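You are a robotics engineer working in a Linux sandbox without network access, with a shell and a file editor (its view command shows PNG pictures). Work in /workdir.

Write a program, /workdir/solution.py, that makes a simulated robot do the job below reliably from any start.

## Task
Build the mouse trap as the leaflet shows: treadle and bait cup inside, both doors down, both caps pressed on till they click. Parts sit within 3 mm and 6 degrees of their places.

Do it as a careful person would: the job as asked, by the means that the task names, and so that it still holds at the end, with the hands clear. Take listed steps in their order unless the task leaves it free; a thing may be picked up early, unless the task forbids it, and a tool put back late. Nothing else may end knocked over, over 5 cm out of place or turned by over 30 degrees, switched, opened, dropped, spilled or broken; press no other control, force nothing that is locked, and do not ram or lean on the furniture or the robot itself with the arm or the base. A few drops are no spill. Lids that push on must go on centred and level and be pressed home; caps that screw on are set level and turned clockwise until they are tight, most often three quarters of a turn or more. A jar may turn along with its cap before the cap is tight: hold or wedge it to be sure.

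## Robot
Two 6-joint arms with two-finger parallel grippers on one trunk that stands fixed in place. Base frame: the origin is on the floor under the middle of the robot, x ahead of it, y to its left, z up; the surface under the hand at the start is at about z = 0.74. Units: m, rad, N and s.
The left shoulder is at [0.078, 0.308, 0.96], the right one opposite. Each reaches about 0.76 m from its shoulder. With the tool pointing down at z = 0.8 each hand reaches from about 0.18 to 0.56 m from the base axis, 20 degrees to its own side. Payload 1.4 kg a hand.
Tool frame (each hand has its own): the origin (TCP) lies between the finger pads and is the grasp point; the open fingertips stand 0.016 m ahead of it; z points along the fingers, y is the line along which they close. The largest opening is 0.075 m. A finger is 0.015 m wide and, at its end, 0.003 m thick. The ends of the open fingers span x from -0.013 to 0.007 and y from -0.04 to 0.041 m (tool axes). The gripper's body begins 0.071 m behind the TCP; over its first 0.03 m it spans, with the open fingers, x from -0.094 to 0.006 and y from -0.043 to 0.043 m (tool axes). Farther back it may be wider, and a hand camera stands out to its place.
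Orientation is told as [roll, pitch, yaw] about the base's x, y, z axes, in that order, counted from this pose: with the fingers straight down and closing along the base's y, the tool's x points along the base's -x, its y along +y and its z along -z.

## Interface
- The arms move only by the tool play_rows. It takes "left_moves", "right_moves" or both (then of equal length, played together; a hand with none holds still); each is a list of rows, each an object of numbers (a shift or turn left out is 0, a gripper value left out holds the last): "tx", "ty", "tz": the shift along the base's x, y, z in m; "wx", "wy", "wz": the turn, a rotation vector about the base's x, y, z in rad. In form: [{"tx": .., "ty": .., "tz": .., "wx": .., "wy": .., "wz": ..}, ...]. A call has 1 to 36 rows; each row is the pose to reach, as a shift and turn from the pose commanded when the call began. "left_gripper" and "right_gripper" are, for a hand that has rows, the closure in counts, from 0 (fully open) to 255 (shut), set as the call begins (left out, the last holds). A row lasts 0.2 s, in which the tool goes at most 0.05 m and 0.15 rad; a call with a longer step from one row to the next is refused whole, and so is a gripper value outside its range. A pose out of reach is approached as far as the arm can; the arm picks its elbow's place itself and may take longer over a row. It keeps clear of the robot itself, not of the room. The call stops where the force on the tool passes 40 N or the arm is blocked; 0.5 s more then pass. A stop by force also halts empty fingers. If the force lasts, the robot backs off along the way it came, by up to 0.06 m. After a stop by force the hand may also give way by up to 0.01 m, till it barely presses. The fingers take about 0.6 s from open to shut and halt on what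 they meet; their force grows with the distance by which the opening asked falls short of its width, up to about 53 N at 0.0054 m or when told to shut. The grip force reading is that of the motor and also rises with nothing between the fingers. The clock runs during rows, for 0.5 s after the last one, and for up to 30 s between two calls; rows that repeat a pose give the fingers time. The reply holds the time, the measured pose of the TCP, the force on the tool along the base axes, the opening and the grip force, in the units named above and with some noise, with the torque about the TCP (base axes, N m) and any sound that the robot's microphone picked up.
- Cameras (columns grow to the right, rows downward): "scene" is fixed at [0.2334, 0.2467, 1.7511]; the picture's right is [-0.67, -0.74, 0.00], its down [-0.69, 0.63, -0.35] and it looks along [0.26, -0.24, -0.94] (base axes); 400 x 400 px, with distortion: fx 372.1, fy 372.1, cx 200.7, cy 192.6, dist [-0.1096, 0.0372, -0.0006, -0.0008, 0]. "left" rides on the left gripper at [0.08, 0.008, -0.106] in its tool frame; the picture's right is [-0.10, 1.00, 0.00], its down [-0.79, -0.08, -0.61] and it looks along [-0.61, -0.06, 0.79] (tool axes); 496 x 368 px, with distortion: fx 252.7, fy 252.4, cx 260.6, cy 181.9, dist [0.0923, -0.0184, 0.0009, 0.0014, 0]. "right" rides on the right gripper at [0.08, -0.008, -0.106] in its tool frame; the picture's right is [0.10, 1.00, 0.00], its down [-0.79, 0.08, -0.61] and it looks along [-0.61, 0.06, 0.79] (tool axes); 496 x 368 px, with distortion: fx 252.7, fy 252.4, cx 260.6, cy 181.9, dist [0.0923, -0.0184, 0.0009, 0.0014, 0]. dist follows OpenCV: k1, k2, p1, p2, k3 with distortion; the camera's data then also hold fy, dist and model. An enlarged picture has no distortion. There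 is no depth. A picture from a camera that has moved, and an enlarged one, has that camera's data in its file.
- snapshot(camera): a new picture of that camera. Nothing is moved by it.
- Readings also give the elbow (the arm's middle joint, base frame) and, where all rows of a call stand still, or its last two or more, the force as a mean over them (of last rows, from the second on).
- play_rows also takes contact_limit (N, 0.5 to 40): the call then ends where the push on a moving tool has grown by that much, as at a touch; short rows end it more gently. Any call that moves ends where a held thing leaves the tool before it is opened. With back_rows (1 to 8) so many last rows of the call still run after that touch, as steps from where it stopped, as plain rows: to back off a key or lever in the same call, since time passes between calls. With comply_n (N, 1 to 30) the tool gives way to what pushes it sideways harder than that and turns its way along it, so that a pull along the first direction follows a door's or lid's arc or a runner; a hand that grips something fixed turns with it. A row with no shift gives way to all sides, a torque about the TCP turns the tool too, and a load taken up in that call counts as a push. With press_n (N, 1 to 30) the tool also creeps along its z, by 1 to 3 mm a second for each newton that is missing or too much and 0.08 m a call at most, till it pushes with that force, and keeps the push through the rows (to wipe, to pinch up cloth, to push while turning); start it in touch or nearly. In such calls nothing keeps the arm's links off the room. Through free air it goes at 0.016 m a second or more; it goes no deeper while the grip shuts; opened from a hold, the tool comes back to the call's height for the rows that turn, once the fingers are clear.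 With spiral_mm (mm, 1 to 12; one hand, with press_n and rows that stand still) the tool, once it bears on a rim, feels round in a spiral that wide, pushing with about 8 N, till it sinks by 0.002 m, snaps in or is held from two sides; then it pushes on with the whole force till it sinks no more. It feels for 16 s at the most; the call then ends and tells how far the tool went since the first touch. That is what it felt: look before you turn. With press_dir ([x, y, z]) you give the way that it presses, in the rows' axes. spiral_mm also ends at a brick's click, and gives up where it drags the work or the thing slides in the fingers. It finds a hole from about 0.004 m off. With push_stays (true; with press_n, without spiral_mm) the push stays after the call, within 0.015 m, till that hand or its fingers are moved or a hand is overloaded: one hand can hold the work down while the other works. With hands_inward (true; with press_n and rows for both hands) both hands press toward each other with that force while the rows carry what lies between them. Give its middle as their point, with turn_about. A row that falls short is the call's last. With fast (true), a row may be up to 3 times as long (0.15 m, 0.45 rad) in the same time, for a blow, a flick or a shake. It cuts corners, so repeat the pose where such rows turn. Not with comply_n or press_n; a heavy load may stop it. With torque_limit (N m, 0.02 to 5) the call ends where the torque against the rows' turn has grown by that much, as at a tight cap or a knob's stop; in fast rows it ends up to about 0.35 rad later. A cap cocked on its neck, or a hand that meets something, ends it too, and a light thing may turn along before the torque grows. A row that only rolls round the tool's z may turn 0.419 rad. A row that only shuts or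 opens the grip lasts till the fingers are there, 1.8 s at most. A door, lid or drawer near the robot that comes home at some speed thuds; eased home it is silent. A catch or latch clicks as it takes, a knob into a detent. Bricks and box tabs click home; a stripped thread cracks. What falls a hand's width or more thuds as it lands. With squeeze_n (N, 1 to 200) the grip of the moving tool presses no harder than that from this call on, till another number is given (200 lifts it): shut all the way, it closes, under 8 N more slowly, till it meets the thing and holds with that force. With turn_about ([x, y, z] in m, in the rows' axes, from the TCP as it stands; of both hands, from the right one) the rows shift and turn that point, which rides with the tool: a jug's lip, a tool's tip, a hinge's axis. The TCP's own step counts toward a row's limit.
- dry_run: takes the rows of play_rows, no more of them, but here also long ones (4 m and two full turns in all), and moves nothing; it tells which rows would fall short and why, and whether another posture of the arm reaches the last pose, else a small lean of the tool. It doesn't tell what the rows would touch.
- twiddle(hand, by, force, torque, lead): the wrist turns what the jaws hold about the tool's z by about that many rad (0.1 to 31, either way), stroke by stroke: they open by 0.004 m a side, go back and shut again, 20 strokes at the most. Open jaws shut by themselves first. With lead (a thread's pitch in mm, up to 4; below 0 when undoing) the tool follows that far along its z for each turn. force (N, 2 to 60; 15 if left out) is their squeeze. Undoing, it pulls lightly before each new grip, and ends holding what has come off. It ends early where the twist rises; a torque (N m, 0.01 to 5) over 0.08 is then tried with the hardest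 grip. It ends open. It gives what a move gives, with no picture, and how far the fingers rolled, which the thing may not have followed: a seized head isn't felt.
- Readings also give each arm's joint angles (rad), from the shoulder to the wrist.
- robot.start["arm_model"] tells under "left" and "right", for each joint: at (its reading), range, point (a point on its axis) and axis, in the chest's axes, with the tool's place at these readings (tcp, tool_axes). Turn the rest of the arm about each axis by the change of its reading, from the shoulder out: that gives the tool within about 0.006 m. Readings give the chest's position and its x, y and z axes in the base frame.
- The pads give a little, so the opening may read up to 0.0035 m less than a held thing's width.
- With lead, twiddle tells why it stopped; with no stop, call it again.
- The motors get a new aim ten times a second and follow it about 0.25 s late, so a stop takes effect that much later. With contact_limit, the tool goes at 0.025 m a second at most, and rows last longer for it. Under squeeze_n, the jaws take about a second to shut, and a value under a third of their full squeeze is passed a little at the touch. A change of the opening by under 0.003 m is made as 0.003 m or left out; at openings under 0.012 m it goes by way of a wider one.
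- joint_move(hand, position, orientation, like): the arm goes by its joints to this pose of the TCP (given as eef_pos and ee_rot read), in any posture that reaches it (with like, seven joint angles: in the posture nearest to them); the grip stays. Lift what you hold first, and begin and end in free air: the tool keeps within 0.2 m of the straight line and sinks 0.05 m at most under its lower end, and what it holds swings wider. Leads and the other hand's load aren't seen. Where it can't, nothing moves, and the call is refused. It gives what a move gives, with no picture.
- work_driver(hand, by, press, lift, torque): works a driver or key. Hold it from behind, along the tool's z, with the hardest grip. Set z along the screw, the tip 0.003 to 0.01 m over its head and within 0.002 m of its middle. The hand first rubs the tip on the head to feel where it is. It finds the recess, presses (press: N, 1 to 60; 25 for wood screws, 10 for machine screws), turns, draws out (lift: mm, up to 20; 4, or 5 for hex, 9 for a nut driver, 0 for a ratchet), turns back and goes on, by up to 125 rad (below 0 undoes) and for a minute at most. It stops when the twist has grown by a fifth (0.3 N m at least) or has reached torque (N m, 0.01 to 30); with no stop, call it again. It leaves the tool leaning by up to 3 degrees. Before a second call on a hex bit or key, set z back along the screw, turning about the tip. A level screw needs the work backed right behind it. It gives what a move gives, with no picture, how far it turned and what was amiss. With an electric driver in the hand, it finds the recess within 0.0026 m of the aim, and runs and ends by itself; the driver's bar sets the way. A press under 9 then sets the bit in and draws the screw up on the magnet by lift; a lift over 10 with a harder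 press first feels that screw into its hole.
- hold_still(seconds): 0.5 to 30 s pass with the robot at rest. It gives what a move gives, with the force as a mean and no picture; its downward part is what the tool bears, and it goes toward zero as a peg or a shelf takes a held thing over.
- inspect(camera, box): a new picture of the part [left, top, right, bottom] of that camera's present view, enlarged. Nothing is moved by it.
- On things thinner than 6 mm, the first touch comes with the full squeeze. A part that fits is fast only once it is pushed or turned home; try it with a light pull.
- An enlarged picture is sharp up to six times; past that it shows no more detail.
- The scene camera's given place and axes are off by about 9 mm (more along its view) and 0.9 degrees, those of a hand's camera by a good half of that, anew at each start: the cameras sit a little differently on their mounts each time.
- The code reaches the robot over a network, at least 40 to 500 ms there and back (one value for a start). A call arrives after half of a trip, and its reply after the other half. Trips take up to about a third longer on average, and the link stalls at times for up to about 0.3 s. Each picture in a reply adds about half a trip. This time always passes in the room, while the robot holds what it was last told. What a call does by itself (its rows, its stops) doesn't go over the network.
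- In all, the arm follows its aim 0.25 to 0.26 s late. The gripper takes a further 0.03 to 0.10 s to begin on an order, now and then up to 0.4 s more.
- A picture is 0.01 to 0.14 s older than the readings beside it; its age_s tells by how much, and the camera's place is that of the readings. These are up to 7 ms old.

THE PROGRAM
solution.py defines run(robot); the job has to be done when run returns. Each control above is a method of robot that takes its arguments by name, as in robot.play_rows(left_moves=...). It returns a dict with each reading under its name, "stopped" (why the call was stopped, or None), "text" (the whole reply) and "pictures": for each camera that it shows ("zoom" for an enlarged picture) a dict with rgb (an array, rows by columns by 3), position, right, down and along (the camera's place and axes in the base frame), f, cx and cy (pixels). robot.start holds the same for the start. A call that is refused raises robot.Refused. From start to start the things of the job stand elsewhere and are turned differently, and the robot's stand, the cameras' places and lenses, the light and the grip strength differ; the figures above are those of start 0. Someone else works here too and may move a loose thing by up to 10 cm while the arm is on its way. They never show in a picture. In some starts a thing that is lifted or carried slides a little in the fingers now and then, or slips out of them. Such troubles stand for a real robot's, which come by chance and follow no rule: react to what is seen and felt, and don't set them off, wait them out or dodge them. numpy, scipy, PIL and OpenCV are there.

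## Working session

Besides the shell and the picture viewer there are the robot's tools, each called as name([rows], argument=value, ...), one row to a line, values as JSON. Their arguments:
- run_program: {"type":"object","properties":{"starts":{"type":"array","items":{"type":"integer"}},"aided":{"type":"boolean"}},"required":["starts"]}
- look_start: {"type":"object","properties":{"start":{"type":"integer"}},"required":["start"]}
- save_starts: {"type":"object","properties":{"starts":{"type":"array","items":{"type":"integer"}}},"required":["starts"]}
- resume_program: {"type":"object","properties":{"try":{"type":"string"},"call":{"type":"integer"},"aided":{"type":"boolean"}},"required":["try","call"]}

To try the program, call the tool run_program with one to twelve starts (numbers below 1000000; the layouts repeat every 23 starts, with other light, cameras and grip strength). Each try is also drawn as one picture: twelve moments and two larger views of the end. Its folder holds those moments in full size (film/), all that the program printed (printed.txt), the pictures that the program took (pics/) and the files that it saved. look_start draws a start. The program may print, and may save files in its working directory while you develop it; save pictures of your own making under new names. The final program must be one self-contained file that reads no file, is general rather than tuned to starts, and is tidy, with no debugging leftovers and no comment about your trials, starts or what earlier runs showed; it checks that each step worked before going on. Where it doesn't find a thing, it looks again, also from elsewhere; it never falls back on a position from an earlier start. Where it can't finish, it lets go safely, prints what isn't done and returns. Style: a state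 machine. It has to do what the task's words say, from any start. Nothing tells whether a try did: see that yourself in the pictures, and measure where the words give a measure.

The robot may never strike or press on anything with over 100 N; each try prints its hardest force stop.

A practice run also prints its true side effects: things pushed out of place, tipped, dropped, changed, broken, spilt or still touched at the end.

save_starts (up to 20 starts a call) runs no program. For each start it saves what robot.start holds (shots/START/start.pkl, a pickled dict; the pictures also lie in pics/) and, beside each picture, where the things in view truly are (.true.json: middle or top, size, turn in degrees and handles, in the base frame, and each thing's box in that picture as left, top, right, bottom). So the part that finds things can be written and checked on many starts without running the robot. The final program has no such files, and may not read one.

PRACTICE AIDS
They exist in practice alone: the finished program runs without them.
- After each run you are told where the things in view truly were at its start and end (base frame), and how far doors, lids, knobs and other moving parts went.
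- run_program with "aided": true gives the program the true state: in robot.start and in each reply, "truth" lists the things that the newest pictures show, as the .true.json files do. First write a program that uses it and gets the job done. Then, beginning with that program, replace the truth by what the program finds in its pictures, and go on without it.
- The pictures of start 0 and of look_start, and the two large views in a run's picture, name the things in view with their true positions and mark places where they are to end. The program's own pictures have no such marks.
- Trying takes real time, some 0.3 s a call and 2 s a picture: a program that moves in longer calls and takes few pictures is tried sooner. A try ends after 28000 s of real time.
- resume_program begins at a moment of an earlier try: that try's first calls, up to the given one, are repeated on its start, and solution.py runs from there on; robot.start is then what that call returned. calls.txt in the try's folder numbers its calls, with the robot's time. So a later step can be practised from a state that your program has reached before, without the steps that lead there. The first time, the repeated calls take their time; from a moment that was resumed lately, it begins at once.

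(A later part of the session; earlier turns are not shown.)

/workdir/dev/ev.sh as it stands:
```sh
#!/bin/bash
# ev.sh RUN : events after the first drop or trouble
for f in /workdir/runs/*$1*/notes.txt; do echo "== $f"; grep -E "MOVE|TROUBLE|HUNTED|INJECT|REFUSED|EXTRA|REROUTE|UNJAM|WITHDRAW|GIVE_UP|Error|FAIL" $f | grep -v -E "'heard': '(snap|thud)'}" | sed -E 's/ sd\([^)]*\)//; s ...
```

```bash
cd /workdir; dev/ev.sh 021
```

```text
== /workdir/runs/021_start54/notes.txt
[0] INJECT plan [('cup'), ('cap')]
[59] MOVE board left 30 w6 0.3 0.6 [0.5337 0.131 ] -> [0.45 0. ]
[93] MOVE tunnel left 24 w56 0.3 0.3 [0.5954 0.3463] -> [0.5 0.25]
[229] INJECTED cup carry [ 0.44 -0.04 0.881] w 0.0
[229] TROUBLE the cup has slipped out of the fingers
[285] HUNTED 1 cup [(128, 0.86), (128, 0.86)] at [ 0.459 -0.111 0.747] up [-0.1 0.05 0.99] low 5.6 truth[ 8.2 -3. -7.3] yaw3
[285] MOVE cup right 12 w24 0.9 0.3 [ 0.4586 -0.1112] -> seat
[325] MOVE guide left 12 w16 0.6 0.2 [0.5173 0.4977] -> seat
[709] INJECTED cap carry [ 0.405 -0.019 0.876] w 0.0
[709] TROUBLE the cap has slipped out of the fingers
[762] HUNTED 2 cap [(0, 0.21), (0, 0.14)] NONE
[799] HUNTED 3 cap [(23, 0.52), (21, 0.58)] at [ 0.467 -0.062 0.822] up [ 0.76 0.02 -0.65] low 67.6 truth[ 114.3 -207.4 68.6] yaw6
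[799] MOVE cap left 24 w15 0.2 0.2 [0.3565 0.15 ] -> seat
[843] GIVE_UP
== /workdir/runs/021_start55/notes.txt
[0] INJECT plan [('tunnel'), ('door')]
[59] MOVE handle right 12 w13 0.5 0.0 [ 0.4638 -0.016 ] -> [ 0.45 -0.325]
[94] MOVE board left 30 w6 0.4 0.5 [0.5568 0.2014] -> [ 0.425 -0.05 ]
[344] INJECTED tunnel carry [ 0.419 -0.026 0.915] w 0.0
[344] TROUBLE the tunnel has slipped out of the fingers
[386] built guide #120 q0.75 n312 FAIL
[427] HUNTED 1 tunnel [(289, 0.72), (281, 0.68)] at [ 0.432 -0.024 0.799] up [0.4 0.4 0.82] low 19.3 truth[ 8.5 -1.2 -0.7] yaw5
[427] MOVE tunnel right 24 w56 1.9 0.5 [ 0.4318 -0.0245] -> [ 0.625 -0.325]
[477] MOVE tunnel right 24 w56 0.5 0.6 [ 0.6266 -0.3165] -> seat
[530] UNJAM
[563] MOVE door right 24 w12 1.3 1.2 [ 0.5648 -0.2079] -> seat
[632] MOVE door right 24 w12 1.5 2.4 [ 0.5646 -0.1502] -> seat
[659] INJECTED door carry [0.425 0.027 0.956] w 0.0
[659] TROUBLE the door has slipped out of the fingers
[711] HUNTED 2 door [(126, 0.69), (124, 0.68)] at [0.439 0.03 0.754] up [-0. -0.01 1. ] low 14.1 truth[ 8.4 -0.3 0.5] yaw1
[711] MOVE handle right 12 w13 0.0 0.1 [ 0.4502 -0.3262] -> seat
[758] MOVE cap left 12 w15 0.0 0.2 [0.413 0.2089] -> seat
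== /workdir/runs/021_start56/notes.txt
[0] INJECT plan [('cap'), ('treadle')]
[111] MOVE treadle right 0 w4 0.0 0.0 [ 0.2907 -0.0854] -> seat
[132] INJECTED treadle carry [ 0.376 -0.153 0.875] w 0.0
[132] TROUBLE the treadle has slipped out of the fingers
[185] HUNTED 1 treadle [(375, 0.79), (374, 0.79)] at [ 0.326 -0.109 0.739] up [0.01 0.01 1. ] low -1.9 truth[-4.5 1.5 -1.4] yaw-0
[185] MOVE treadle right 12 w4 0.0 0.0 [ 0.3255 -0.1092] -> seat
[226] MOVE cup right 24 w24 0.2 0.2 [ 0.4867 -0.0089] -> seat
[606] EXTRA {'heard': 'thud, thud'}
[607] INJECTED cap carry [ 0.329 -0.168 0.909] w 0.0
[607] TROUBLE the cap has slipped out of the fingers
[658] HUNTED 2 cap [(0, 0.24), (0, 0.26)] NONE
[695] HUNTED 3 cap [(8, 0.54), (6, 0.47)] at [ 0.408 -0.162 0.795] up [ 0.98 0.04 -0.21] low 44.6 truth[228.7 114.8 44.9] yaw-1
[695] GIVE_UP
== /workdir/runs/021_start57/notes.txt
[0] INJECT plan [('cup'), ('handle')]
[59] MOVE handle right 24 w13 0.2 0.2 [ 0.4859 -0.0087] -> [ 0.45 -0.325]
[81] INJECTED handle carry [ 0.45 -0.28 0.923] w 0.0
[81] TROUBLE the handle has slipped out of the fingers
[98] board #22 q0.00 n0 FAIL
[122] board #24 q0.00 n0 FAIL
[132] HUNTED 1 handle [(228, 0.75), (210, 0.73)] at [ 0.449 -0.219 0.743] up [0.01 0.03 1. ] low 1.5 truth[-5.1 7.5 3.4] yaw2
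[132] MOVE cap right 12 w15 0.0 0.0 [ 0.4623 -0.0929] -> [ 0.5 -0.325]
[151] TROUBLE the cap has slipped out of the fingers
[170] board #30 q0.00 n0 FAIL
[194] board #32 q0.00 n0 FAIL
[204] HUNTED 2 cap [(138, 0.84), (138, 0.84)] at [ 0.49 -0.319 0.739] up [-0.02 -0.02 1. ] low -1.0 truth[ 1.7 8.5 -0.8] yaw-2
[204] MOVE board left 30 w6 0.3 0.4 [0.5121 0.215 ] -> [ 0.425 -0.05 ]
[221] TROUBLE the board has slipped out of the fingers
[234] MOVE board left 30 w6 0.3 0.4 [0.4585 0.1015] -> [ 0.425 -0.05 ]
[267] MOVE treadle left 24 w4 0.3 0.3 [0.334 0.2057] -> seat
[304] UNJAM
[322] MOVE cup right 12 w24 0.0 0.0 [ 0.3359 -0.0253] -> seat
[347] INJECTED cup carry [ 0.426 -0.028 0.844] w 0.0
[347] TROUBLE the cup has slipped out of the fingers
[403] HUNTED 3 cup [(196, 0.86), (196, 0.86)] at [ 0.42 -0.019 0.763] up [ 0.5 -0.32 0.81] low 16.0 truth[-3.7 7.8 2.1] yaw-4
[403] MOVE cup left 41 w24 0.0 0.0 [ 0.4201 -0.0188] -> [0.45 0.2 ]
[425] REROUTE
[446] board #83 q0.00 n0 FAIL
[470] board #85 q0.51 n9 FAIL
[480] HUNTED 4 cup [(161, 0.89), (160, 0.89)] at [0.451 0.202 0.737] up [-0.03 0.02 1. ] low -3.6 truth[-4.7 9. -3.3] yaw3
[480] MOVE cup left 12 w24 0.0 0.1 [0.4507 0.202 ] -> seat
[520] MOVE guide left 12 w16 0.0 0.1 [0.4174 0.372 ] -> seat
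[535] TROUBLE the guide has slipped out of the fingers
[557] board #108 q0.00 n0 FAIL
[569] board #109 q0.00 n0 FAIL
[581] board #110 q0.83 n2 FAIL
[591] HUNTED 5 guide [(391, 0.79), (391, 0.79)] at [0.442 0.36 0.74 ] up [0.01 0.01 1. ] low -0.6 truth[-9.9 9.4 -0.2] yaw1
[591] MOVE guide left 12 w16 0.0 0.1 [0.4417 0.3596] -> seat
[632] MOVE guide left 46 w16 1.2 1.7 [0.4174 0.4548] -> seat
[704] REROUTE
[722] MOVE tunnel left 24 w56 0.5 0.7 [0.5828 0.5019] -> seat
[778] MOVE door right 24 w12 1.1 1.1 [ 0.5586 -0.1982] -> seat
== /workdir/runs/021_start58/notes.txt
[0] INJECT plan [('guide'), ('tunnel')]
[60] MOVE board right 30 w6 0.4 0.3 [0.5283 0.0476] -> [ 0.425 -0.075]
[93] MOVE cap right 12 w15 0.1 0.0 [ 0.5165 -0.1208] -> [ 0.425 -0.375]
[274] INJECTED guide carry [0.489 0.258 0.928] w 0.0
[274] TROUBLE the guide has slipped out of the fingers
[309] board #78 q0.00 n0 FAIL
[321] board #79 q0.00 n0 FAIL
[331] HUNTED 1 guide [(294, 0.8), (293, 0.8)] at [0.449 0.33 0.749] up [-0.98 0.03 0.18] low -0.7 truth[ 7.3 2. -2.4] yaw-6
[331] MOVE guide left 12 w16 0.3 0.3 [0.3937 0.2936] -> seat
[400] board #80 q0.00 n0 FAIL
[412] board #81 q0.00 n0 FAIL
[434] HUNTED 2 guide [(0, 0.36), (0, 0.36)] NONE
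[437] board #83 q0.00 n0 FAIL
[471] HUNTED 3 guide [(0, 0.13), (0, 0.13)] NONE
[474] board #86 q0.00 n0 FAIL
[508] HUNTED 4 guide [(413, 0.81), (413, 0.81)] at [0.39 0.288 0.747] up [-1. 0. -0.02] low -2.5 truth[ 8.1 1.3 -1.8] yaw50
[508] MOVE guide left 56 w10 0.1 0.3 [0.4488 0.3301] -> [0.475 0.475]
[552] board #95 q0.00 n0 FAIL
[564] board #96 q0.00 n0 FAIL
[576] board #97 q0.00 n0 FAIL
[586] HUNTED 5 guide [(527, 0.81), (526, 0.81)] at [0.459 0.5 0.747] up [-1. -0. 0.01] low -1.3 truth[ 9.5 1.8 -1. ] yaw-2
[586] MOVE guide left 53 w10 0.7 0.8 [0.4595 0.5005] -> [0.45 0.45]
[626] MOVE guide left 12 w16 0.0 0.3 [0.4523 0.4561] -> seat
[788] INJECTED tunnel carry [0.558 0.172 0.911] w 0.0
[788] TROUBLE the tunnel has slipped out of the fingers
[870] HUNTED 6 tunnel [(472, 0.79), (472, 0.79)] at [0.577 0.189 0.739] up [0.01 0. 1. ] low -2.2 truth[ 5.3 -4.7 -1.4] yaw-1
[870] MOVE tunnel left 37 w56 2.1 0.9 [0.5772 0.1886] -> seat
[891] REROUTE
[913] UNJAM
[915] REROUTE
[936] MOVE tunnel left 36 w56 0.6 0.9 [0.5092 0.1744] -> seat
[992] MOVE door right 24 w12 1.1 1.1 [ 0.5597 -0.2597] -> seat
== /workdir/runs/021_start59/notes.txt
[0] INJECT plan [('handle'), ('guide')]
[60] MOVE treadle right 12 w4 0.0 0.0 [ 0.4262 -0.1234] -> [ 0.425 -0.4 ]
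[97] MOVE board left 5 w6 0.3 0.1 [0.5255 0.1213] -> [0.35 0. ]
[114] TROUBLE the board has slipped out of the fingers
[129] MOVE board left 5 w6 0.3 0.0 [0.5224 0.1212] -> [0.35 0. ]
[161] MOVE treadle right 12 w4 0.0 0.0 [ 0.4261 -0.3999] -> seat
[199] UNJAM
[217] MOVE cup left 12 w24 0.0 0.0 [0.3721 0.177 ] -> seat
[259] MOVE guide left 12 w16 0.0 0.0 [0.3563 0.321 ] -> seat
[280] INJECTED guide carry [0.345 0.09 0.925] w 0.0
[280] TROUBLE the guide has slipped out of the fingers
[336] HUNTED 1 guide [(291, 0.71), (291, 0.71)] at [0.364 0.145 0.744] up [-0. 0. 1.] low 3.5 truth[ 3.3 -6.6 3.7] yaw-1
[336] MOVE guide left 12 w16 0.0 0.0 [0.3641 0.1454] -> seat
[355] TROUBLE the guide has slipped out of the fingers
[432] HUNTED 2 guide [(302, 0.77), (301, 0.77)] at [0.347 0.078 0.762] up [0.92 0.04 0.39] low 12.1 truth[ 4.1 -8.7 -4.1] yaw5
[432] MOVE guide left 12 w16 0.0 0.2 [0.4881 0.3741] -> seat
[478] UNJAM
[500] UNJAM
[511] REROUTE
[540] UNJAM
[554] REROUTE
[584] UNJAM
[598] REROUTE
[619] MOVE guide left 0 w16 0.1 0.8 [0.4258 0.2026] -> seat
[663] UNJAM
[685] UNJAM
[707] UNJAM
[709] REROUTE
[738] UNJAM
[760] UNJAM
[765] REROUTE
[794] UNJAM
[802] REROUTE
[823] MOVE guide left 12 w16 0.0 0.0 [0.4233 0.1999] -> seat
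[867] UNJAM
[889] UNJAM
[891] REROUTE
[920] UNJAM
[925] REROUTE
[955] UNJAM
[960] REROUTE
[981] MOVE guide left 12 w16 0.0 0.1 [0.473 0.1754] -> seat
[1028] UNJAM
[1050] UNJAM
[1055] REROUTE
[1084] UNJAM
[1106] UNJAM
[1111] REROUTE
[1140] UNJAM
[1154] REROUTE
[1158] TROUBLE the guide has slipped out of the fingers
[1197] built treadle #452 q0.63 n207 FAIL
[1217] board #458 q0.00 n0 FAIL
[1229] board #459 q0.00 n0 FAIL
[1239] HUNTED 3 guide [(294, 0.68), (293, 0.68)] at [0.458 0.19 0.736] up [0.01 0. 1. ] low -3.9 truth[ 4.9 -4.4 -3.8] yaw0
[1239] MOVE guide left 12 w16 0.0 0.6 [0.4581 0.1899] -> seat
[1281] UNJAM
[1303] UNJAM
[1308] REROUTE
[1338] UNJAM
[1352] REROUTE
[1373] MOVE guide right 12 w16 0.0 0.0 [ 0.3999 -0.0233] -> seat
[1415] MOVE guide right 12 w16 0.3 0.0 [0.3475 0.0781] -> [0.35 0.05]
[1418] loose #537 q0.09 n328 FAIL
[1455] HUNTED 4 guide [(224, 0.76), (223, 0.76)] at [ 0.341 -0.134 0.76 ] up [-0.86 0.04 0.52] low 11.4 truth[ 4.5 -7.2 0.2] yaw3
[1455] MOVE guide right 54 w10 0.2 0.6 [ 0.3415 -0.1338] -> [0.4 0.025]
[1538] HUNTED 5 guide [(406, 0.78), (406, 0.78)] at [0.388 0.037 0.747] up [1. 0.02 0.04] low -2.0 truth[ 4. -5.8 0.3] yaw-2
[1538] MOVE guide right 52 w10 1.1 0.7 [0.3881 0.0373] -> [0.4 0.05]
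[1583] MOVE guide right 12 w16 0.2 0.0 [0.403 0.0478] -> seat
[1818] GIVE_UP
```

```bash
cd /workdir; awk -F'[][ ]' '$2>=432 && $2<=513' runs/021_start59/notes.txt | sed -E 's/ sd\([^)]*\)//; s/ cpu [0-9]+//; s/ [0-9]+s\]/]/' | grep -v -E "settle|grip " | cut -c1-165 | tail -42
```

```text
[471]  held #109 q0.70 n223 d(-0.36 -2.05 0.13 | -1.05 0.32 -0.12) w15.1  truth[ 3.8 -7.6 -1.9] yaw-0
[471]  board #110 q0.70 n1127 d(-0.38 0.40 -1.08 | 0.27 0.18 0.07)  truth[ 2.8 -7.2 -1.1] yaw-0
[471]   off (-7.16 0.06 11.49 | -0.19 1.69 0.09) side 7.28 up 11.47 F [-3.4, 1.4, 16.1]
[471] INSERT
[476]  descend 7.0 (-3.14 5.46 7.01 | -1.18 0.70 0.59) lags [2.9, 1.9, -2.7, -0.7, 2.2, 3.7, 3.9, 7.0] F [-2.9, 3.4, 35.4]
[478]  held #111 q0.76 n213 d(-0.53 -1.59 0.41 | -1.17 0.45 -0.16) w15.1  truth[-0.7 -6.2 -8. ] yaw-1
[478]  board #112 q0.69 n1068 d(0.26 5.71 -8.24 | 1.26 -0.25 -0.19)  truth[-1.9 -5.6 -8.3] yaw-0
[478]   off (-6.51 0.77 10.86 | 0.19 0.99 -0.08) side 6.62 up 10.87 F [-2.9, 3.4, 35.4]
[478] UNJAM
[480] LINE_UP
[483]  held #113 q0.75 n216 d(0.27 -0.47 0.04 | -0.43 -0.14 -0.29) w15.1  truth[ 2.3 -8.1 -2. ] yaw-1
[483]  board #114 q0.71 n1274 d(-2.45 1.35 -1.72 | 0.23 -0.04 -0.27)  truth[ 1.8 -7.4 -1.7] yaw-1
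[483]   off (1.39 -1.92 17.63 | -0.71 -1.39 -0.25) side 2.49 up 17.64 F [0.0, 1.7, 19.2]
[486]  held #115 q0.76 n230 d(0.31 -1.49 0.18 | -1.20 -0.15 -0.36) w15.1  truth[ 3.2 -7.  -2.6] yaw-1
[486]  board #116 q0.70 n1232 d(0.55 1.32 -2.37 | 0.32 -0.12 -0.00)  truth[ 2.4 -6.2 -2.4] yaw-0
[486]   off (1.32 -2.36 17.64 | -0.73 0.26 -0.27) side 2.81 up 17.65 F [-0.9, 1.7, 25.5]
[489]  held #117 q0.75 n216 d(0.32 -1.48 0.38 | -1.21 -0.21 -0.17) w15.1  truth[ 2.8 -8.7 -2.2] yaw-0
[489]  board #118 q0.67 n1119 d(-1.34 2.33 -1.68 | 0.29 0.06 -0.21)  truth[ 1.4 -8.1 -1.7] yaw-1
[489]   off (-6.37 1.05 10.62 | 0.08 0.86 0.19) side 6.65 up 10.61 F [-1.2, 2.5, 22.7]
[492]  held #119 q0.76 n217 d(0.42 -1.43 0.37 | -1.18 -0.27 -0.28) w15.1  truth[ 3.1 -8.6 -1.2] yaw-0
[492]  board #120 q0.65 n1206 d(-5.36 1.74 -0.55 | 0.25 0.21 0.26)  truth[ 2.5 -8.4 -0.6] yaw-0
[492]   off (-6.52 -0.28 10.61 | -0.08 0.76 -0.22) side 6.76 up 10.58 F [-2.4, 2.3, 13.5]
[495]  held #121 q0.75 n215 d(0.03 -1.34 0.37 | -1.13 -0.05 0.05) w15.1  truth[ 3.3 -8.7 -0.3] yaw-0
[495]  board #122 q0.61 n1211 d(-4.62 0.36 0.12 | 0.02 0.33 -0.02)  truth[ 2.9 -8.2  0. ] yaw-0
[495]   off (-6.12 -0.68 11.04 | -0.41 0.47 0.17) side 6.37 up 11.01 F [-0.9, 2.1, 2.2]
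[495] INSERT
[498]  descend 12.5 (-0.97 3.77 12.52 | -1.07 0.26 0.43) lags [9.2, 2.4, -3.7, -3.0, -3.0, 0.3, 2.7, 5.5] F [-1.8, 3.5, 19.5]
[500]  held #123 q0.76 n205 d(0.17 -1.20 0.33 | -1.04 -0.09 -0.17) w15.1  truth[ 2.3 -9.2 -1.8] yaw-1
[500]  board #124 q0.61 n1193 d(-3.75 1.87 -1.23 | 0.36 0.30 -0.23)  truth[ 1.5 -9.2 -1.3] yaw-0
[500]   off (-5.97 -0.14 10.83 | 0.16 1.09 -0.18) side 6.19 up 10.80 F [-1.8, 3.5, 19.5]
[500] UNJAM
[502] LINE_UP
[505]  held #125 q0.74 n219 d(-0.22 -0.31 0.01 | -0.26 0.12 0.18) w15.1  truth[ 2.9 -8.9 -0.3] yaw-1
[505]  board #126 q0.64 n1279 d(-4.21 0.84 -0.15 | 0.10 0.18 -0.04)  truth[ 2.4 -8.7 -0.3] yaw-0
[505]   off (1.34 -1.07 18.06 | -0.26 -0.62 -0.29) side 1.89 up 18.07 F [1.1, 0.7, 11.6]
[508]  held #127 q0.76 n215 d(-0.13 -1.32 0.16 | -1.02 0.10 -0.07) w15.1  truth[ 2.7 -8.8 -1.8] yaw-0
[508]  board #128 q0.64 n1259 d(-1.52 1.18 -1.47 | 0.20 0.07 -0.09)  truth[ 2.3 -8.6 -1.5] yaw-0
[508]   off (1.13 -1.33 17.79 | -0.59 -0.26 -0.00) side 1.70 up 17.79 F [-2.6, 3.2, 21.1]
[511]  held #129 q0.74 n204 d(-0.12 -1.55 0.31 | -1.15 0.11 0.01) w15.1  truth[ 2.6 -8.7 -0.9] yaw0
[511]  board #130 q0.61 n1130 d(-2.74 0.42 -0.63 | 0.15 0.21 -0.25)  truth[ 1.9 -8.4 -0.7] yaw-0
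[511]   off (-5.92 1.60 11.03 | -0.10 1.11 0.43) side 6.58 up 11.01 F [-0.8, 1.5, 11.2]
[511] REROUTE
```

View /workdir/runs/021_start59/film.png

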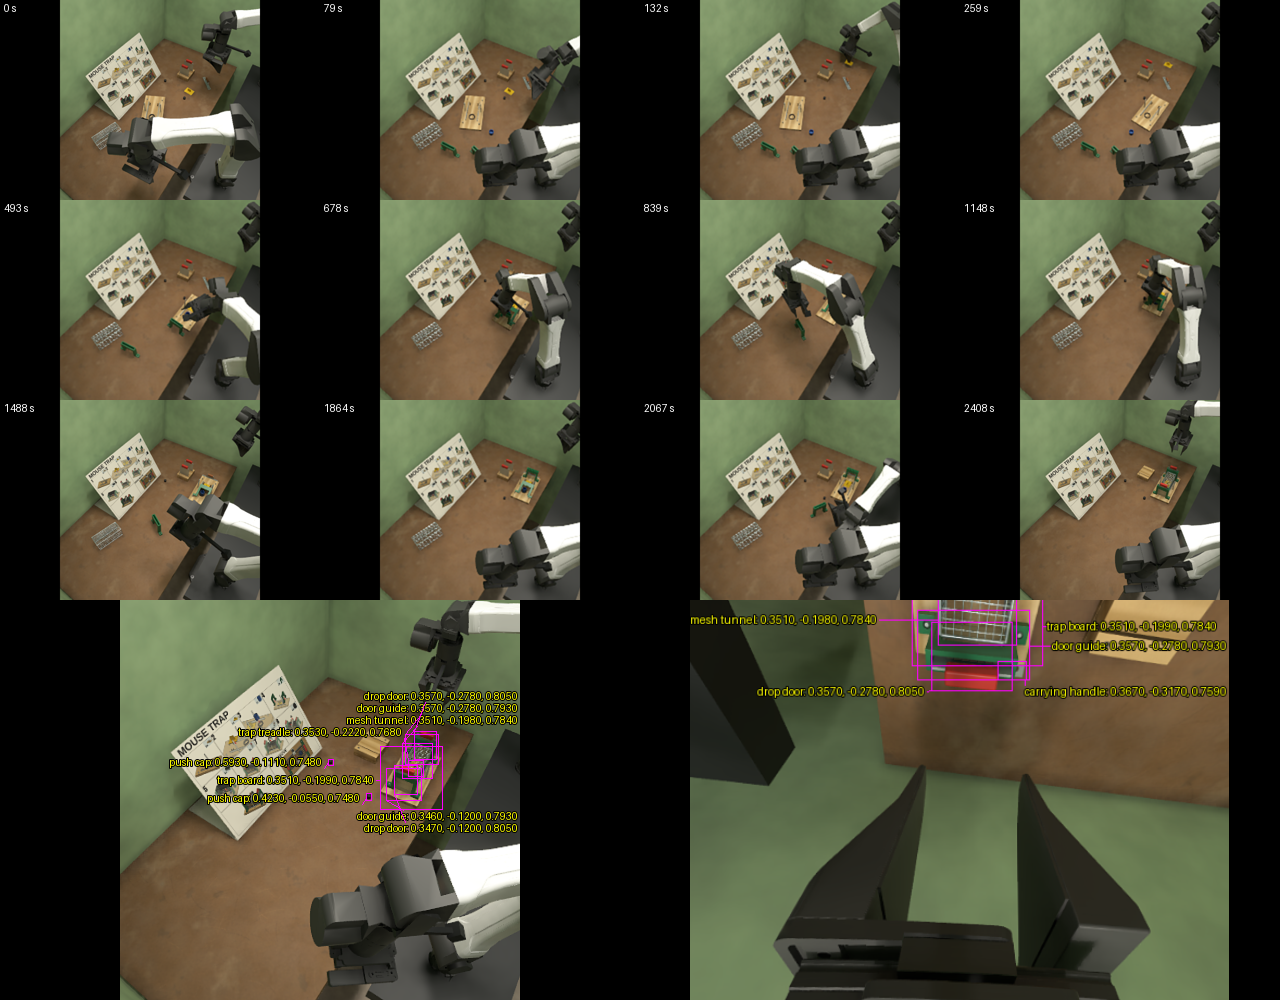

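```bash
cd /workdir; wc -l src/*.py; cat dev/build.sh; cat src/a_geo.py src/b_shape.py
```

```text
   174 src/a_geo.py
   325 src/b_shape.py
   267 src/c_vis.py
   256 src/d_rig.py
   160 src/e_kinds.py
   271 src/f_find.py
   149 src/g_world.py
   327 src/h_plan.py
   220 src/i_eyes.py
   500 src/j_job.py
  2649 total
#!/bin/bash
# build.sh final | dev | <experiment file>
cd /workdir
case "$1" in
 final) cat src/*.py > solution.py;;
 dev) cat src/*.py dev/hook.py dev/trace.py > solution.py;;
 drop) (cat src/*.py dev/hook.py dev/trace.py dev/inject.py; echo "_KINDS='$2'.split(','); _COUNT=$3; _SALT=${4:-0}; _STATES='${5:-carry,set_down}'.split(','); _CHANCE=0.6") > solution.py;;
 *) cat src/*.py "$1" dev/hook.py > solution.py;;
esac
python -c "import ast;ast.parse(open('solution.py').read())" && wc -l solution.py
"""Builds the mouse trap of the leaflet with two arms.

Every thing has a small solid model. The scene camera finds the things, the hand cameras measure them by
laying the models' edges on the pictures, and views of the board calibrate both arms as the work goes on.
A state machine plans each step, carries it out under the hand's camera and checks it before the next.
"""
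from contextlib import suppress
from copy import copy
from functools import lru_cache

import cv2
import numpy as np
from scipy.spatial import ConvexHull
from scipy.spatial.transform import Rotation

MM = 1e-3
DEG = np.pi / 180
TABLE_Z = 0.74


# ---------------------------------------------------------------- poses

def unit(v):
    return v / np.maximum(np.linalg.norm(v, axis=-1, keepdims=True), 1e-12)


def turn(axis, angle):
    """Pose (or stack of poses) that turns about axis 0, 1 or 2."""
    c, s = np.cos(angle), np.sin(angle)
    i, j = (axis + 1) % 3, (axis + 2) % 3
    T = np.zeros(np.shape(angle) + (4, 4))
    T[..., axis, axis] = T[..., 3, 3] = 1
    T[..., i, i], T[..., i, j], T[..., j, i], T[..., j, j] = c, -s, s, c
    return T


def shift(x=0.0, y=0.0, z=0.0):
    T = np.eye(4)
    T[:3, 3] = x, y, z
    return T


def pose(R, p=(0, 0, 0)):
    T = shift(*p)
    T[:3, :3] = R
    return T


def flat(x, y, z, yaw):
    return shift(x, y, z) @ turn(2, yaw)


def yaw_of(T):
    return np.arctan2(T[1, 0] - T[0, 1], T[0, 0] + T[1, 1])


def inv(T):
    return pose(T[:3, :3].T, -T[:3, :3].T @ T[:3, 3])


def apply(T, points):
    return np.asarray(points) @ T[:3, :3].T + T[:3, 3]


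def exp6(d):
    return pose(Rotation.from_rotvec(d[3:]).as_matrix(), d[:3])


def log6(T):
    return np.r_[T[:3, 3], Rotation.from_matrix(T[:3, :3]).as_rotvec()]


def gap(A, B):
    """Distance and angle between two poses."""
    d = log6(inv(A) @ B)
    return np.linalg.norm(d[:3]), np.linalg.norm(d[3:])


def blend(A, B, share):
    return A @ exp6(share * log6(inv(A) @ B))


def carried(T):
    """Matrix that takes a small motion told in frame T into T's parent frame."""
    R, A = T[:3, :3], np.zeros((6, 6))
    A[:3, :3] = A[3:, 3:] = R
    A[:3, 3:] = np.cross(T[:3, 3], R.T).T
    return A


def belief(mm, degrees):
    """Information matrix of a pose from its uncertainty along and about its own axes."""
    return np.diag(1 / np.r_[np.ones(3) * mm * MM, np.ones(3) * degrees * DEG] ** 2)


# ---------------------------------------------------------------- arm kinematics

SIDE = {"left": 1.0, "right": -1.0}
DOWN = turn(1, np.pi)
LOW = np.array([-2.583, -1.536, 0.035, -1.536, 0.035, -2.059])
HIGH = np.array([3.019, 2.059, 3.054, 1.536, 3.107, 2.059])
UPPER_ARM, FOREARM, WRIST, TOOL = 0.264, (-0.06, 0, 0.245), 0.074, (0.044, 0, 0.1663)


def arm_base(name):
    return np.array([0.06, 0.3 * SIDE[name], 0.96])


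def links(name, q):
    """Frames of the shoulder, elbow, both wrist joints and the tool."""
    s = SIDE[name]
    shoulder = shift(*arm_base(name)) @ turn(2, -s * q[..., 0]) @ shift(0.02) @ turn(1, q[..., 1])
    elbow = shoulder @ shift(z=UPPER_ARM) @ turn(1, q[..., 2])
    pitch = elbow @ shift(*FOREARM) @ turn(1, q[..., 3])
    swing = pitch @ shift(z=WRIST) @ turn(0, s * (np.pi / 2 - q[..., 4]))
    return shoulder, elbow, pitch, swing, swing @ turn(2, -s * q[..., 5]) @ shift(*TOOL)


def forward(name, q):
    return links(name, q)[-1]


def inverse(name, T):
    """Joint angles for a tool pose or a stack of them; not a number where it is out of reach."""
    s, R = SIDE[name], T[..., :3, :3]
    w = T[..., :3, 3] - R @ TOOL - arm_base(name)
    heading = np.arctan2(w[..., 1], w[..., 0])
    R = turn(2, -heading)[..., :3, :3] @ R
    swing = np.arcsin(np.clip(-R[..., 1, 2], -1, 1))
    pitch = np.arctan2(R[..., 0, 2], R[..., 2, 2]) % (2 * np.pi)
    R = (turn(0, -swing) @ turn(1, -pitch))[..., :3, :3] @ R
    out, up = np.hypot(w[..., 0], w[..., 1]) - 0.02 - WRIST * np.sin(pitch), w[..., 2] - WRIST * np.cos(pitch)
    fore = np.linalg.norm(FOREARM)
    c = (out ** 2 + up ** 2 - UPPER_ARM ** 2 - fore ** 2) / (2 * UPPER_ARM * fore)
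    bend = np.where(np.abs(c) <= 1, np.arccos(np.clip(c, -1, 1)), np.nan)
    shoulder = np.arctan2(out, up) - np.arctan2(fore * np.sin(bend), UPPER_ARM + fore * c)
    elbow = bend + np.arctan2(-FOREARM[0], FOREARM[2])
    return np.stack([-s * heading, shoulder, elbow, pitch - shoulder - elbow, np.pi / 2 - s * swing,
                     -s * np.arctan2(R[..., 1, 0], R[..., 0, 0])], -1)


def within_limits(q, spare, elbow):
    return (q > LOW + spare).all(-1) & (q < HIGH - spare).all(-1) & (q[..., 2] > elbow)


def gravity_load(name, q):
    """Torque of the arm's weight on each joint, in N m."""
    frames = links(name, q)[:4]
    centres = [apply(T, c) for T, c in zip(frames, [(0, 0, 0.13), (-0.05, 0, 0.12), (0, 0, 0.05), (0, 0, 0.06)])]
    axes = [T[:3, 1] for T in frames[:3]] + [-SIDE[name] * frames[3][:3, 0]]
    load = np.zeros(6)
    for j, (T, axis) in enumerate(zip(frames, axes)):
        arm = sum(weight * (c - T[:3, 3]) for weight, c in zip((14.4, 9.6, 7.8, 7.4)[j:], centres[j:]))
        load[j + 1] = arm[0] * axis[1] - arm[1] * axis[0]
    return load


def tool_pose(p, yaw=0.0, lean=0.0):
    """The tool at p, its camera behind it as seen along yaw, its fingers leaning ahead by lean."""
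    return flat(*p, yaw) @ turn(1, -lean) @ DOWN


# Balls that cover the arm: frame (as in links), centre and radius.
BALLS = ([(0, (0, 0, z), 0.046) for z in (0, 0.07, 0.14, 0.2, 0.264)]
         + [(1, (-0.06, 0, z), 0.046) for z in (0.01, 0.07, 0.13, 0.19, 0.245)]
         + [(3, (0, 0, 0), 0.046), (3, (-0.065, 0, 0), 0.044)]
         + [(4, (-0.044, 0, -0.115), 0.04), (4, (-0.065, 0, -0.07), 0.055), (4, (-0.02, 0, -0.07), 0.055),
            (4, (-0.01, 0, -0.02), 0.048), (4, (0.085, 0, -0.117), 0.03)])
RADII, ARM_BALLS = np.array([radius for _, _, radius in BALLS]), 12


def balls(name, q):
    frames = links(name, q)
    return np.stack([frames[k][..., :3, :3] @ centre + frames[k][..., :3, 3] for k, centre, _ in BALLS], -2)

# ---------------------------------------------------------------- solid models

# Directions in log colour in which a material stands out from wood and table.
PLAIN, GREY, BLACK = (0, 0, 0), (-0.7, 0, 0.7), (-0.6, -0.6, -0.6)
GREEN, YELLOW, RED = (-0.7, 0.7, 0), (0.3, 0.5, -0.8), (0.7, -0.7, 0)
X, Y, Z = np.eye(3)
WIRE = 2


class Shape:
    """Convex solids, for hiding and clearance, and points along their edges. It is built in mm."""

    def __init__(self, step=3.0, cue=PLAIN):
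        self.step, self.cue = step, cue
        self.solids, self.corners, self.rows, self.ribs = [], [], [], []

    def solid(self, points):
        """Adds a solid and returns its edges as (end, end, normal, normal)."""
        hull = ConvexHull(np.array(points, float))
        N = hull.equations
        self.solids.append(N[np.unique(N.round(4) + 0.0, axis=0, return_index=True)[1]] * [1, 1, 1, MM])
        self.corners.append(hull.points[hull.vertices] * MM)
        edges = [(*hull.points[np.intersect1d(hull.simplices[i], hull.simplices[j])], N[i, :3], N[j, :3])
                 for i, near in enumerate(hull.neighbors) for j in near if j > i and N[i, :3] @ N[j, :3] < 0.999]
        self.ribs += [np.linspace(a, b, int(np.linalg.norm(b - a) / 4) + 2) * MM for a, b, _, _ in edges]
        return edges

    def mark(self, p, tangent, n1, n2, radius, limb, weight, hole=False):
        one = np.ones((len(p), 1))
        self.rows.append(np.hstack([p * MM, one * tangent, one * n1, one * n2,
                                    one * [radius * MM, limb, weight, hole], one * self.cue]))

    def edge(self, a, b, n1, n2, radius=0.0, weight=1.0, limb=0):
        a, b, n1, n2 = (np.array(v, float) for v in (a, b, n1, n2))
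        count = max(1, int(np.linalg.norm(b - a) / self.step + 0.37))
        points = a + (np.arange(count)[:, None] + 0.5) / count * (b - a)
        self.mark(points - radius * (n1 + n2) / (1 + n1 @ n2), unit(b - a), n1, n2, radius, limb, weight)

    def block(self, points, radius=0.0, weight=1.0):
        for edge in self.solid(points):
            if weight:
                self.edge(*edge, radius, weight)

    def box(self, xs, ys, zs, radius=0.0, weight=1.0):
        self.block([(x, y, z) for x in xs for y in ys for z in zs], radius, weight)

    def circle(self, centre, axis, radius, n1=(-1, 0), n2=(0, 1)):
        """n1 and n2 are the normals of its two faces as (outward, along the axis); left out, it is a hole."""
        count = max(12, int(2 * np.pi * radius / self.step))
        a = (np.arange(count)[:, None] + 0.5) * 2 * np.pi / count
        out = np.cos(a) * np.roll(axis, 1) + np.sin(a) * np.roll(axis, 2)
        m1, m2 = (unit(n[0] * out + n[1] * axis) for n in (n1, n2))
        self.mark(centre + radius * out, np.cross(axis, out), m1, m2, 0, 0, 1, hole=n1[0] < 0)

    def rod(self, a, b, radius, weight=1.0):
        for side in (-1, 1):
            self.edge(a, b, np.zeros(3), np.zeros(3), radius, weight, side)

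    def wire(self, a, b, across, weight=0.5):
        """A thin wire of a mesh, seen as one line. across points to the next wire. Weight below 0: there is none."""
        self.edge(a, b, across, np.zeros(3), 0, weight, WIRE)

    def lathe(self, foot, axis, profile, solid=True, seen=True):
        """A convex turned body; profile lists (radius, height) from the foot up."""
        a = np.arange(12)[:, None] * np.pi / 6
        out = np.cos(a) * np.roll(axis, 1) + np.sin(a) * np.roll(axis, 2)
        if solid:
            self.solid(np.vstack([foot + h * axis + r * out for r, h in profile]))
        normals = [(0, -1)] + [(h1 - h0, r0 - r1) for (r0, h0), (r1, h1) in zip(profile, profile[1:])] + [(0, 1)]
        for k, (r, h) in enumerate(profile if seen else []):
            self.circle(foot + h * axis, axis, r, normals[k], normals[k + 1])
            if k and profile[k - 1][0] == r:
                self.rod(foot + profile[k - 1][1] * axis, foot + h * axis, r)

    def done(self, depth=0.1):
        """Packs the solids and drops the edges that lie inside the body or in a flat face of it.

        The shape hides its own edges only from that depth under its surface on.
        """
        self.depth = depth * MM
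        if self.solids:
            self.planes = np.vstack(self.solids)
            self.first = np.cumsum([0] + [len(s) for s in self.solids[:-1]])
            ribs = np.vstack(self.ribs)
            self.skin = ribs[np.unique(np.rint(ribs / (2.5 * MM)), axis=0, return_index=True)[1]]
            self.hull = np.vstack(self.corners)
            self.low, self.high = self.hull.min(0), self.hull.max(0)
            self.middle, self.size = (self.low + self.high) / 2, np.linalg.norm(self.high - self.low)
        if len(self.rows):
            E = np.vstack(self.rows)
            if self.solids and depth < 1:
                n1, n2 = E[:, 6:9], E[:, 9:12]
                sharp = E[:, :3] + E[:, 12:13] * (n1 + n2) / (1 + (n1 * n2).sum(1, keepdims=True))
                a, b, c = (self.distance(sharp + 0.15 * MM * d) < 0 for d in (n1 - n2, n2 - n1, n1 + n2))
                E = E[(E[:, 13] != 0) | (E[:, 15] != 0) | ~(a | b | c) | (c & (a != b))]
            self.rows = E
            self.points, self.tangent, self.n1, self.n2 = E[:, :3], E[:, 3:6], E[:, 6:9], E[:, 9:12]
            self.radius, self.limb, self.weight, self.cues = E[:, 12:13], E[:, 13], E[:, 14], E[:, 16:19]
            self.one_colour = len(np.unique(self.cues, axis=0)) == 1
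        return self

    def distance(self, points):
        """A lower bound of each point's distance from the solids; below 0 inside."""
        return np.maximum.reduceat(points @ self.planes[:, :3].T + self.planes[:, 3], self.first, axis=1).min(1)

    def hides(self, eye, points, grow=0.0):
        """Which points this shape, grown a little, hides from the eye."""
        if not len(points):
            return np.zeros(0, bool)
        rate = (points - eye) @ self.planes[:, :3].T
        rate[np.abs(rate) < 1e-12] = 1e-12
        s = (grow - self.planes[:, :3] @ eye - self.planes[:, 3]) / rate
        enter = np.maximum.reduceat(np.where(rate < 0, s, 0), self.first, axis=1)
        leave = np.minimum.reduceat(np.where(rate > 0, s, 1), self.first, axis=1)
        return (enter < leave).any(1)

    def contour(self, eye):
        """The edge points as the eye sees them: place, facing it, on an outline, outward direction."""
        view = unit(eye - self.points)
        f1, f2 = (self.n1 * view).sum(1), (self.n2 * view).sum(1)
        side, mid = unit(np.cross(self.tangent, view)), unit(self.n1 + self.n2)
        side *= np.sign(np.where(self.limb != 0, self.limb, (side * mid).sum(1)))[:, None]
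        rim = (np.abs(self.limb) == 1) | (f1 * f2 < 0)
        facing = np.where(self.limb == WIRE, np.abs((side * mid).sum(1)) > 0.33, rim | (np.maximum(f1, f2) > 0.03))
        return self.points + self.radius * np.where(rim[:, None], side, mid), facing, rim, side


def joined(bodies):
    """One shape made of (shape, pose) pairs."""
    s = Shape()
    for shape, T in bodies:
        s.solids += [planes @ inv(T) for planes in shape.solids]
        s.corners += [apply(T, corners) for corners in shape.corners]
        s.ribs.append(apply(T, shape.skin))
        turned = [vectors @ T[:3, :3].T for vectors in (shape.tangent, shape.n1, shape.n2)]
        s.rows.append(np.hstack([apply(T, shape.points), *turned, shape.rows[:, 12:]])[shape.limb != WIRE])
    return s.done()


def lowest(shape, T):
    return (shape.hull @ T[2, :3]).min() + T[2, 3]


def laid(shape, T):
    """Pose T raised or lowered till the shape touches the table."""
    return shift(z=TABLE_Z - lowest(shape, T)) @ T


def apart(a, A, b, B, margin):
    """Whether shape a at pose A keeps that far from shape b at pose B."""
    T = inv(B) @ A
    if np.linalg.norm(apply(T, a.middle) - b.middle) > (a.size + b.size) / 2 + margin:
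        return True
    for one, other, at in ((a, b, T), (b, a, inv(T))):
        P = apply(at, one.skin)
        P = P[((P > other.low - margin) & (P < other.high + margin)).all(1)]
        if len(P) and other.distance(P).min() < margin:
            return False
    return True


BOARD_TOP = 14.0
POST_Y, POST_TOP, GUIDE_X, FORK_X, RING_X = 43.0, 73.8, 78.8, -45.0, 38.0
AXLE_X, GUIDE_TOP, TUNNEL_TOP, MESH, PLATE_TOP = -22.0, 78.0, 60.0, 6.35, 3.4


def board_shape():
    """Origin in the middle of the top face, x towards the ring."""
    s = Shape(3.0)
    s.box((-110.4, 110.4), (-58.3, 58.3), (-BOARD_TOP, 0), 2.2, 0.7)
    for b in (-1, 1):
        s.cue = GREY
        s.lathe((0, b * POST_Y, 0), Z, [(2.95, 0), (2.95, POST_TOP - 0.8), (2, POST_TOP)])
        s.block([(x, b * y, z) for x in (-60, 60)
                 for y, z in [(28.65, 0), (32.6, 0), (32.6, 9.1), (30.5, 9.1), (28.65, 4.8)]], weight=0.6)
        for a in (-1, 1):
            s.cue = GREY
            s.lathe((a * GUIDE_X, b * 44, 0), Z, [(2.8, 0), (2.8, 10.4), (1.6, 11.2)])
            s.cue = BLACK
            s.block([(FORK_X + a * x, b * y, z) for y in (19.85, 24.3)
                     for x, z in [(2.55, 0), (6.45, 0), (6.45, 9.1), (4.55, 9.1), (2.55, 4.95)]])
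    s.lathe((RING_X, 0, 0), Z, [(16.4, 0), (16.4, 7)], solid=False)
    s.circle((RING_X, 0, 7), Z, 13.9)
    return s.done()


def treadle_shape():
    s = Shape(2.0, YELLOW)
    s.box((-26, 26), (-19, 19), (4, 5.5))
    s.box((-10, 12), (-2, 2), (5.5, 28), 0.6)
    s.box((20, 25), (-10, 10), (0, 4), weight=0)
    s.cue = GREY
    s.lathe((AXLE_X, -22, 2), Y, [(2, 0), (2, 44)])
    return s.done()


def cup_shape():
    s = Shape(2.0, GREY)
    s.lathe((0, 0, 0), Z, [(11, 0), (12, 1.2), (12, 23.8)])
    s.circle((0, 0, 23.8), Z, 9.9)
    return s.done()


def guide_shape():
    s = Shape(3.0, GREEN)
    for b in (-1, 1):
        s.box((-8, 8), (b * 32.2, b * 36.4), (0, GUIDE_TOP))
        s.box((-8, 8), (b * 36.4, b * 52), (0, 9.6))
        s.circle((0, b * 44, 9.6), Z, 3.4)
        s.box((b * 4.2, b * 8), (-26.2, 26.2), (57.8, GUIDE_TOP))
        for a in (-1, 1):
            s.box((a * 4.2, a * 8), (b * 26.2, b * 32.2), (0, GUIDE_TOP))
    return s.done()


def tunnel_shape():
    s = Shape(3.0, GREY)
    x, y, z, r = 68.8, 26.7, 58.3, 1.25
    s.box((-70, 70), (-28, 28), (56.8, TUNNEL_TOP), weight=0)
    for b in (-1, 1):
        s.box((-70, 70), (b * 25.3, b * 28), (0, TUNNEL_TOP), weight=0)
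        s.rod((3 - x, b * y, z - 0.3), (x - 3, b * y, z - 0.3), r, 0.5)
        s.rod((3 - x, b * y, r), (x - 3, b * y, r), r, 0.5)
        s.rod((b * x, 3 - y, z), (b * x, y - 3, z), r, 2)
        for a in (-1, 1):
            s.rod((a * x, b * y, 3), (a * x, b * y, z - 3), r, 1.2)
    s.step = MESH
    for k in np.arange(-10, 11):
        s.wire((k * MESH, -2.5 * MESH, 58.55), (k * MESH, 2.5 * MESH, 58.55), X)
    for k in np.arange(-2.5, 3):
        s.wire((-10 * MESH, k * MESH, 58.55), (10 * MESH, k * MESH, 58.55), Y)
    s.step = 3.0
    for b in (-1, 1):
        s.wire((b * (x + MESH), 3 - y, z), (b * (x + MESH), y - 3, z), X, -2)
    return s.done(depth=1.3)


def door_shape():
    s = Shape(3.0, GREY)
    s.box((-1.05, 1.05), (-31, 31), (0, 88), weight=0.6)
    s.cue, s.step = RED, 2.0
    s.box((-5.95, 5.95), (-19.7, 19.7), (86.6, 102), 1.3)
    return s.done()


def handle_shape():
    s = Shape(2.5, GREY)
    s.box((-9, 9), (-53, 53), (0, PLATE_TOP))
    for b in (-1, 1):
        s.circle((0, b * POST_Y, PLATE_TOP), Z, 3.76)
        s.rod((0, b * 22, 5), (0, b * 22, 26.5), 1.9)
        s.lathe((0, b * 22, PLATE_TOP), Z, [(1.9, 0), (1.9, 28)], seen=False)
    s.cue = PLAIN
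    s.lathe((0, -17, 31.9), Y, [(6.45, 0), (6.45, 34)])
    return s.done()


def cap_shape():
    s = Shape(1.5, BLACK)
    s.lathe((0, 0, 0), Z, [(7.5, 0), (7.5, 13), (4, 16)])
    return s.done()


def rack_shape():
    """The part of the rack that is round one door, in that door's frame."""
    s = Shape()
    s.box((-28, 28), (-44, 44), (-6, 25), weight=0)
    return s.done()


def leaflet_shape():
    """The sheet leans back towards +y on a stand; the origin is under the middle of the two."""
    s = Shape(12.0)
    sheet = [(-210, -96.5, 2), (210, -96.5, 2), (210, 52, 263), (-210, 52, 263)]
    face = unit(np.array([0, -261, 148.5]))
    s.block([corner - depth * face for corner in sheet for depth in (0, 1)], weight=0)
    s.block([(x, y, z) for x in (-205, 205) for y, z in [(-90, 0), (55, 258), (96.5, 0)]], weight=0)
    for a, b in zip(sheet, sheet[1:] + sheet[:1]):
        s.edge(a, b, face, unit(np.cross(np.subtract(b, a), face)) - 0.9 * face)
    return s.done(depth=100)


def frame_shape():
    """The robot's cross bar, its mast and the feet of its arms, in the base frame."""
    s = Shape()
    s.box((-80, 161), (-435, 435), (797, 861), weight=0)
    s.box((-50, 10), (-30, 30), (861, 1500), weight=0)
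    for b in (-1, 1):
        s.lathe((60, b * 300, 861), Z, [(45, 0), (45, 130)], seen=False)
    return s.done()


def finger_outline(width):
    """The edges of both fingers that the hand's own camera sees, in the tool frame."""
    s = Shape(1.5, BLACK)
    w = width / MM / 2
    for b in (-1, 1):
        near = [(6.13, b * (w + 2.82), 15.7), (6.35, b * (w + 7.53), -11.1), (6.68, b * (w + 14.29), -28)]
        far = [(-4.68, b * w, 16.1), (-17.2, b * w, 2), (-32.63, b * (w + 1.05), -15)]
        for k in range(2):
            s.edge(near[k], near[k + 1], X, (-0.6, 0.8 * b, 0))
            s.edge(far[k], far[k + 1], -b * Y, unit(Z - X))
        s.edge((6, b * (w + 0.3), 16.41), (6, b * (w + 2.52), 16.41), X, Z, weight=3)
    return s.done()


@lru_cache(maxsize=None)
def gripper_of(opening, whole):
    s, w = Shape(), opening / 2
    levels = [(16.4, -4.7, 2.9), (-11, -29, 7.6), (-30, -50, 15.5), (-47, -86, 29), (-63, -90, 29)]
    for b in (-1, 1):
        for pair in zip(levels, levels[1:]):
            s.solid([(x, b * y, z) for z, far, thick in pair for x in (far, 6.5) for y in (w, w + thick)])
    s.box((-94, 7), (-50, 50), (-90, -56), weight=0)
    if whole:
        s.lathe((-44, 0, -195), Z, [(32, 0), (32, 105)], seen=False)
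        s.box((-20, 80), (-14, 14), (-123, -110), weight=0)
        s.solid([(88 + x, y, -117 + z) for y in (-21, 21) for x, z in [(17, 0), (-17, 0), (0, 17), (0, -17)]])
    return s.done()


def gripper_shape(width, whole=True):
    """Fingers and body in the tool frame; the whole of it also has the wrist and the camera."""
    return gripper_of(2 * round(width / MM / 2), whole)
```

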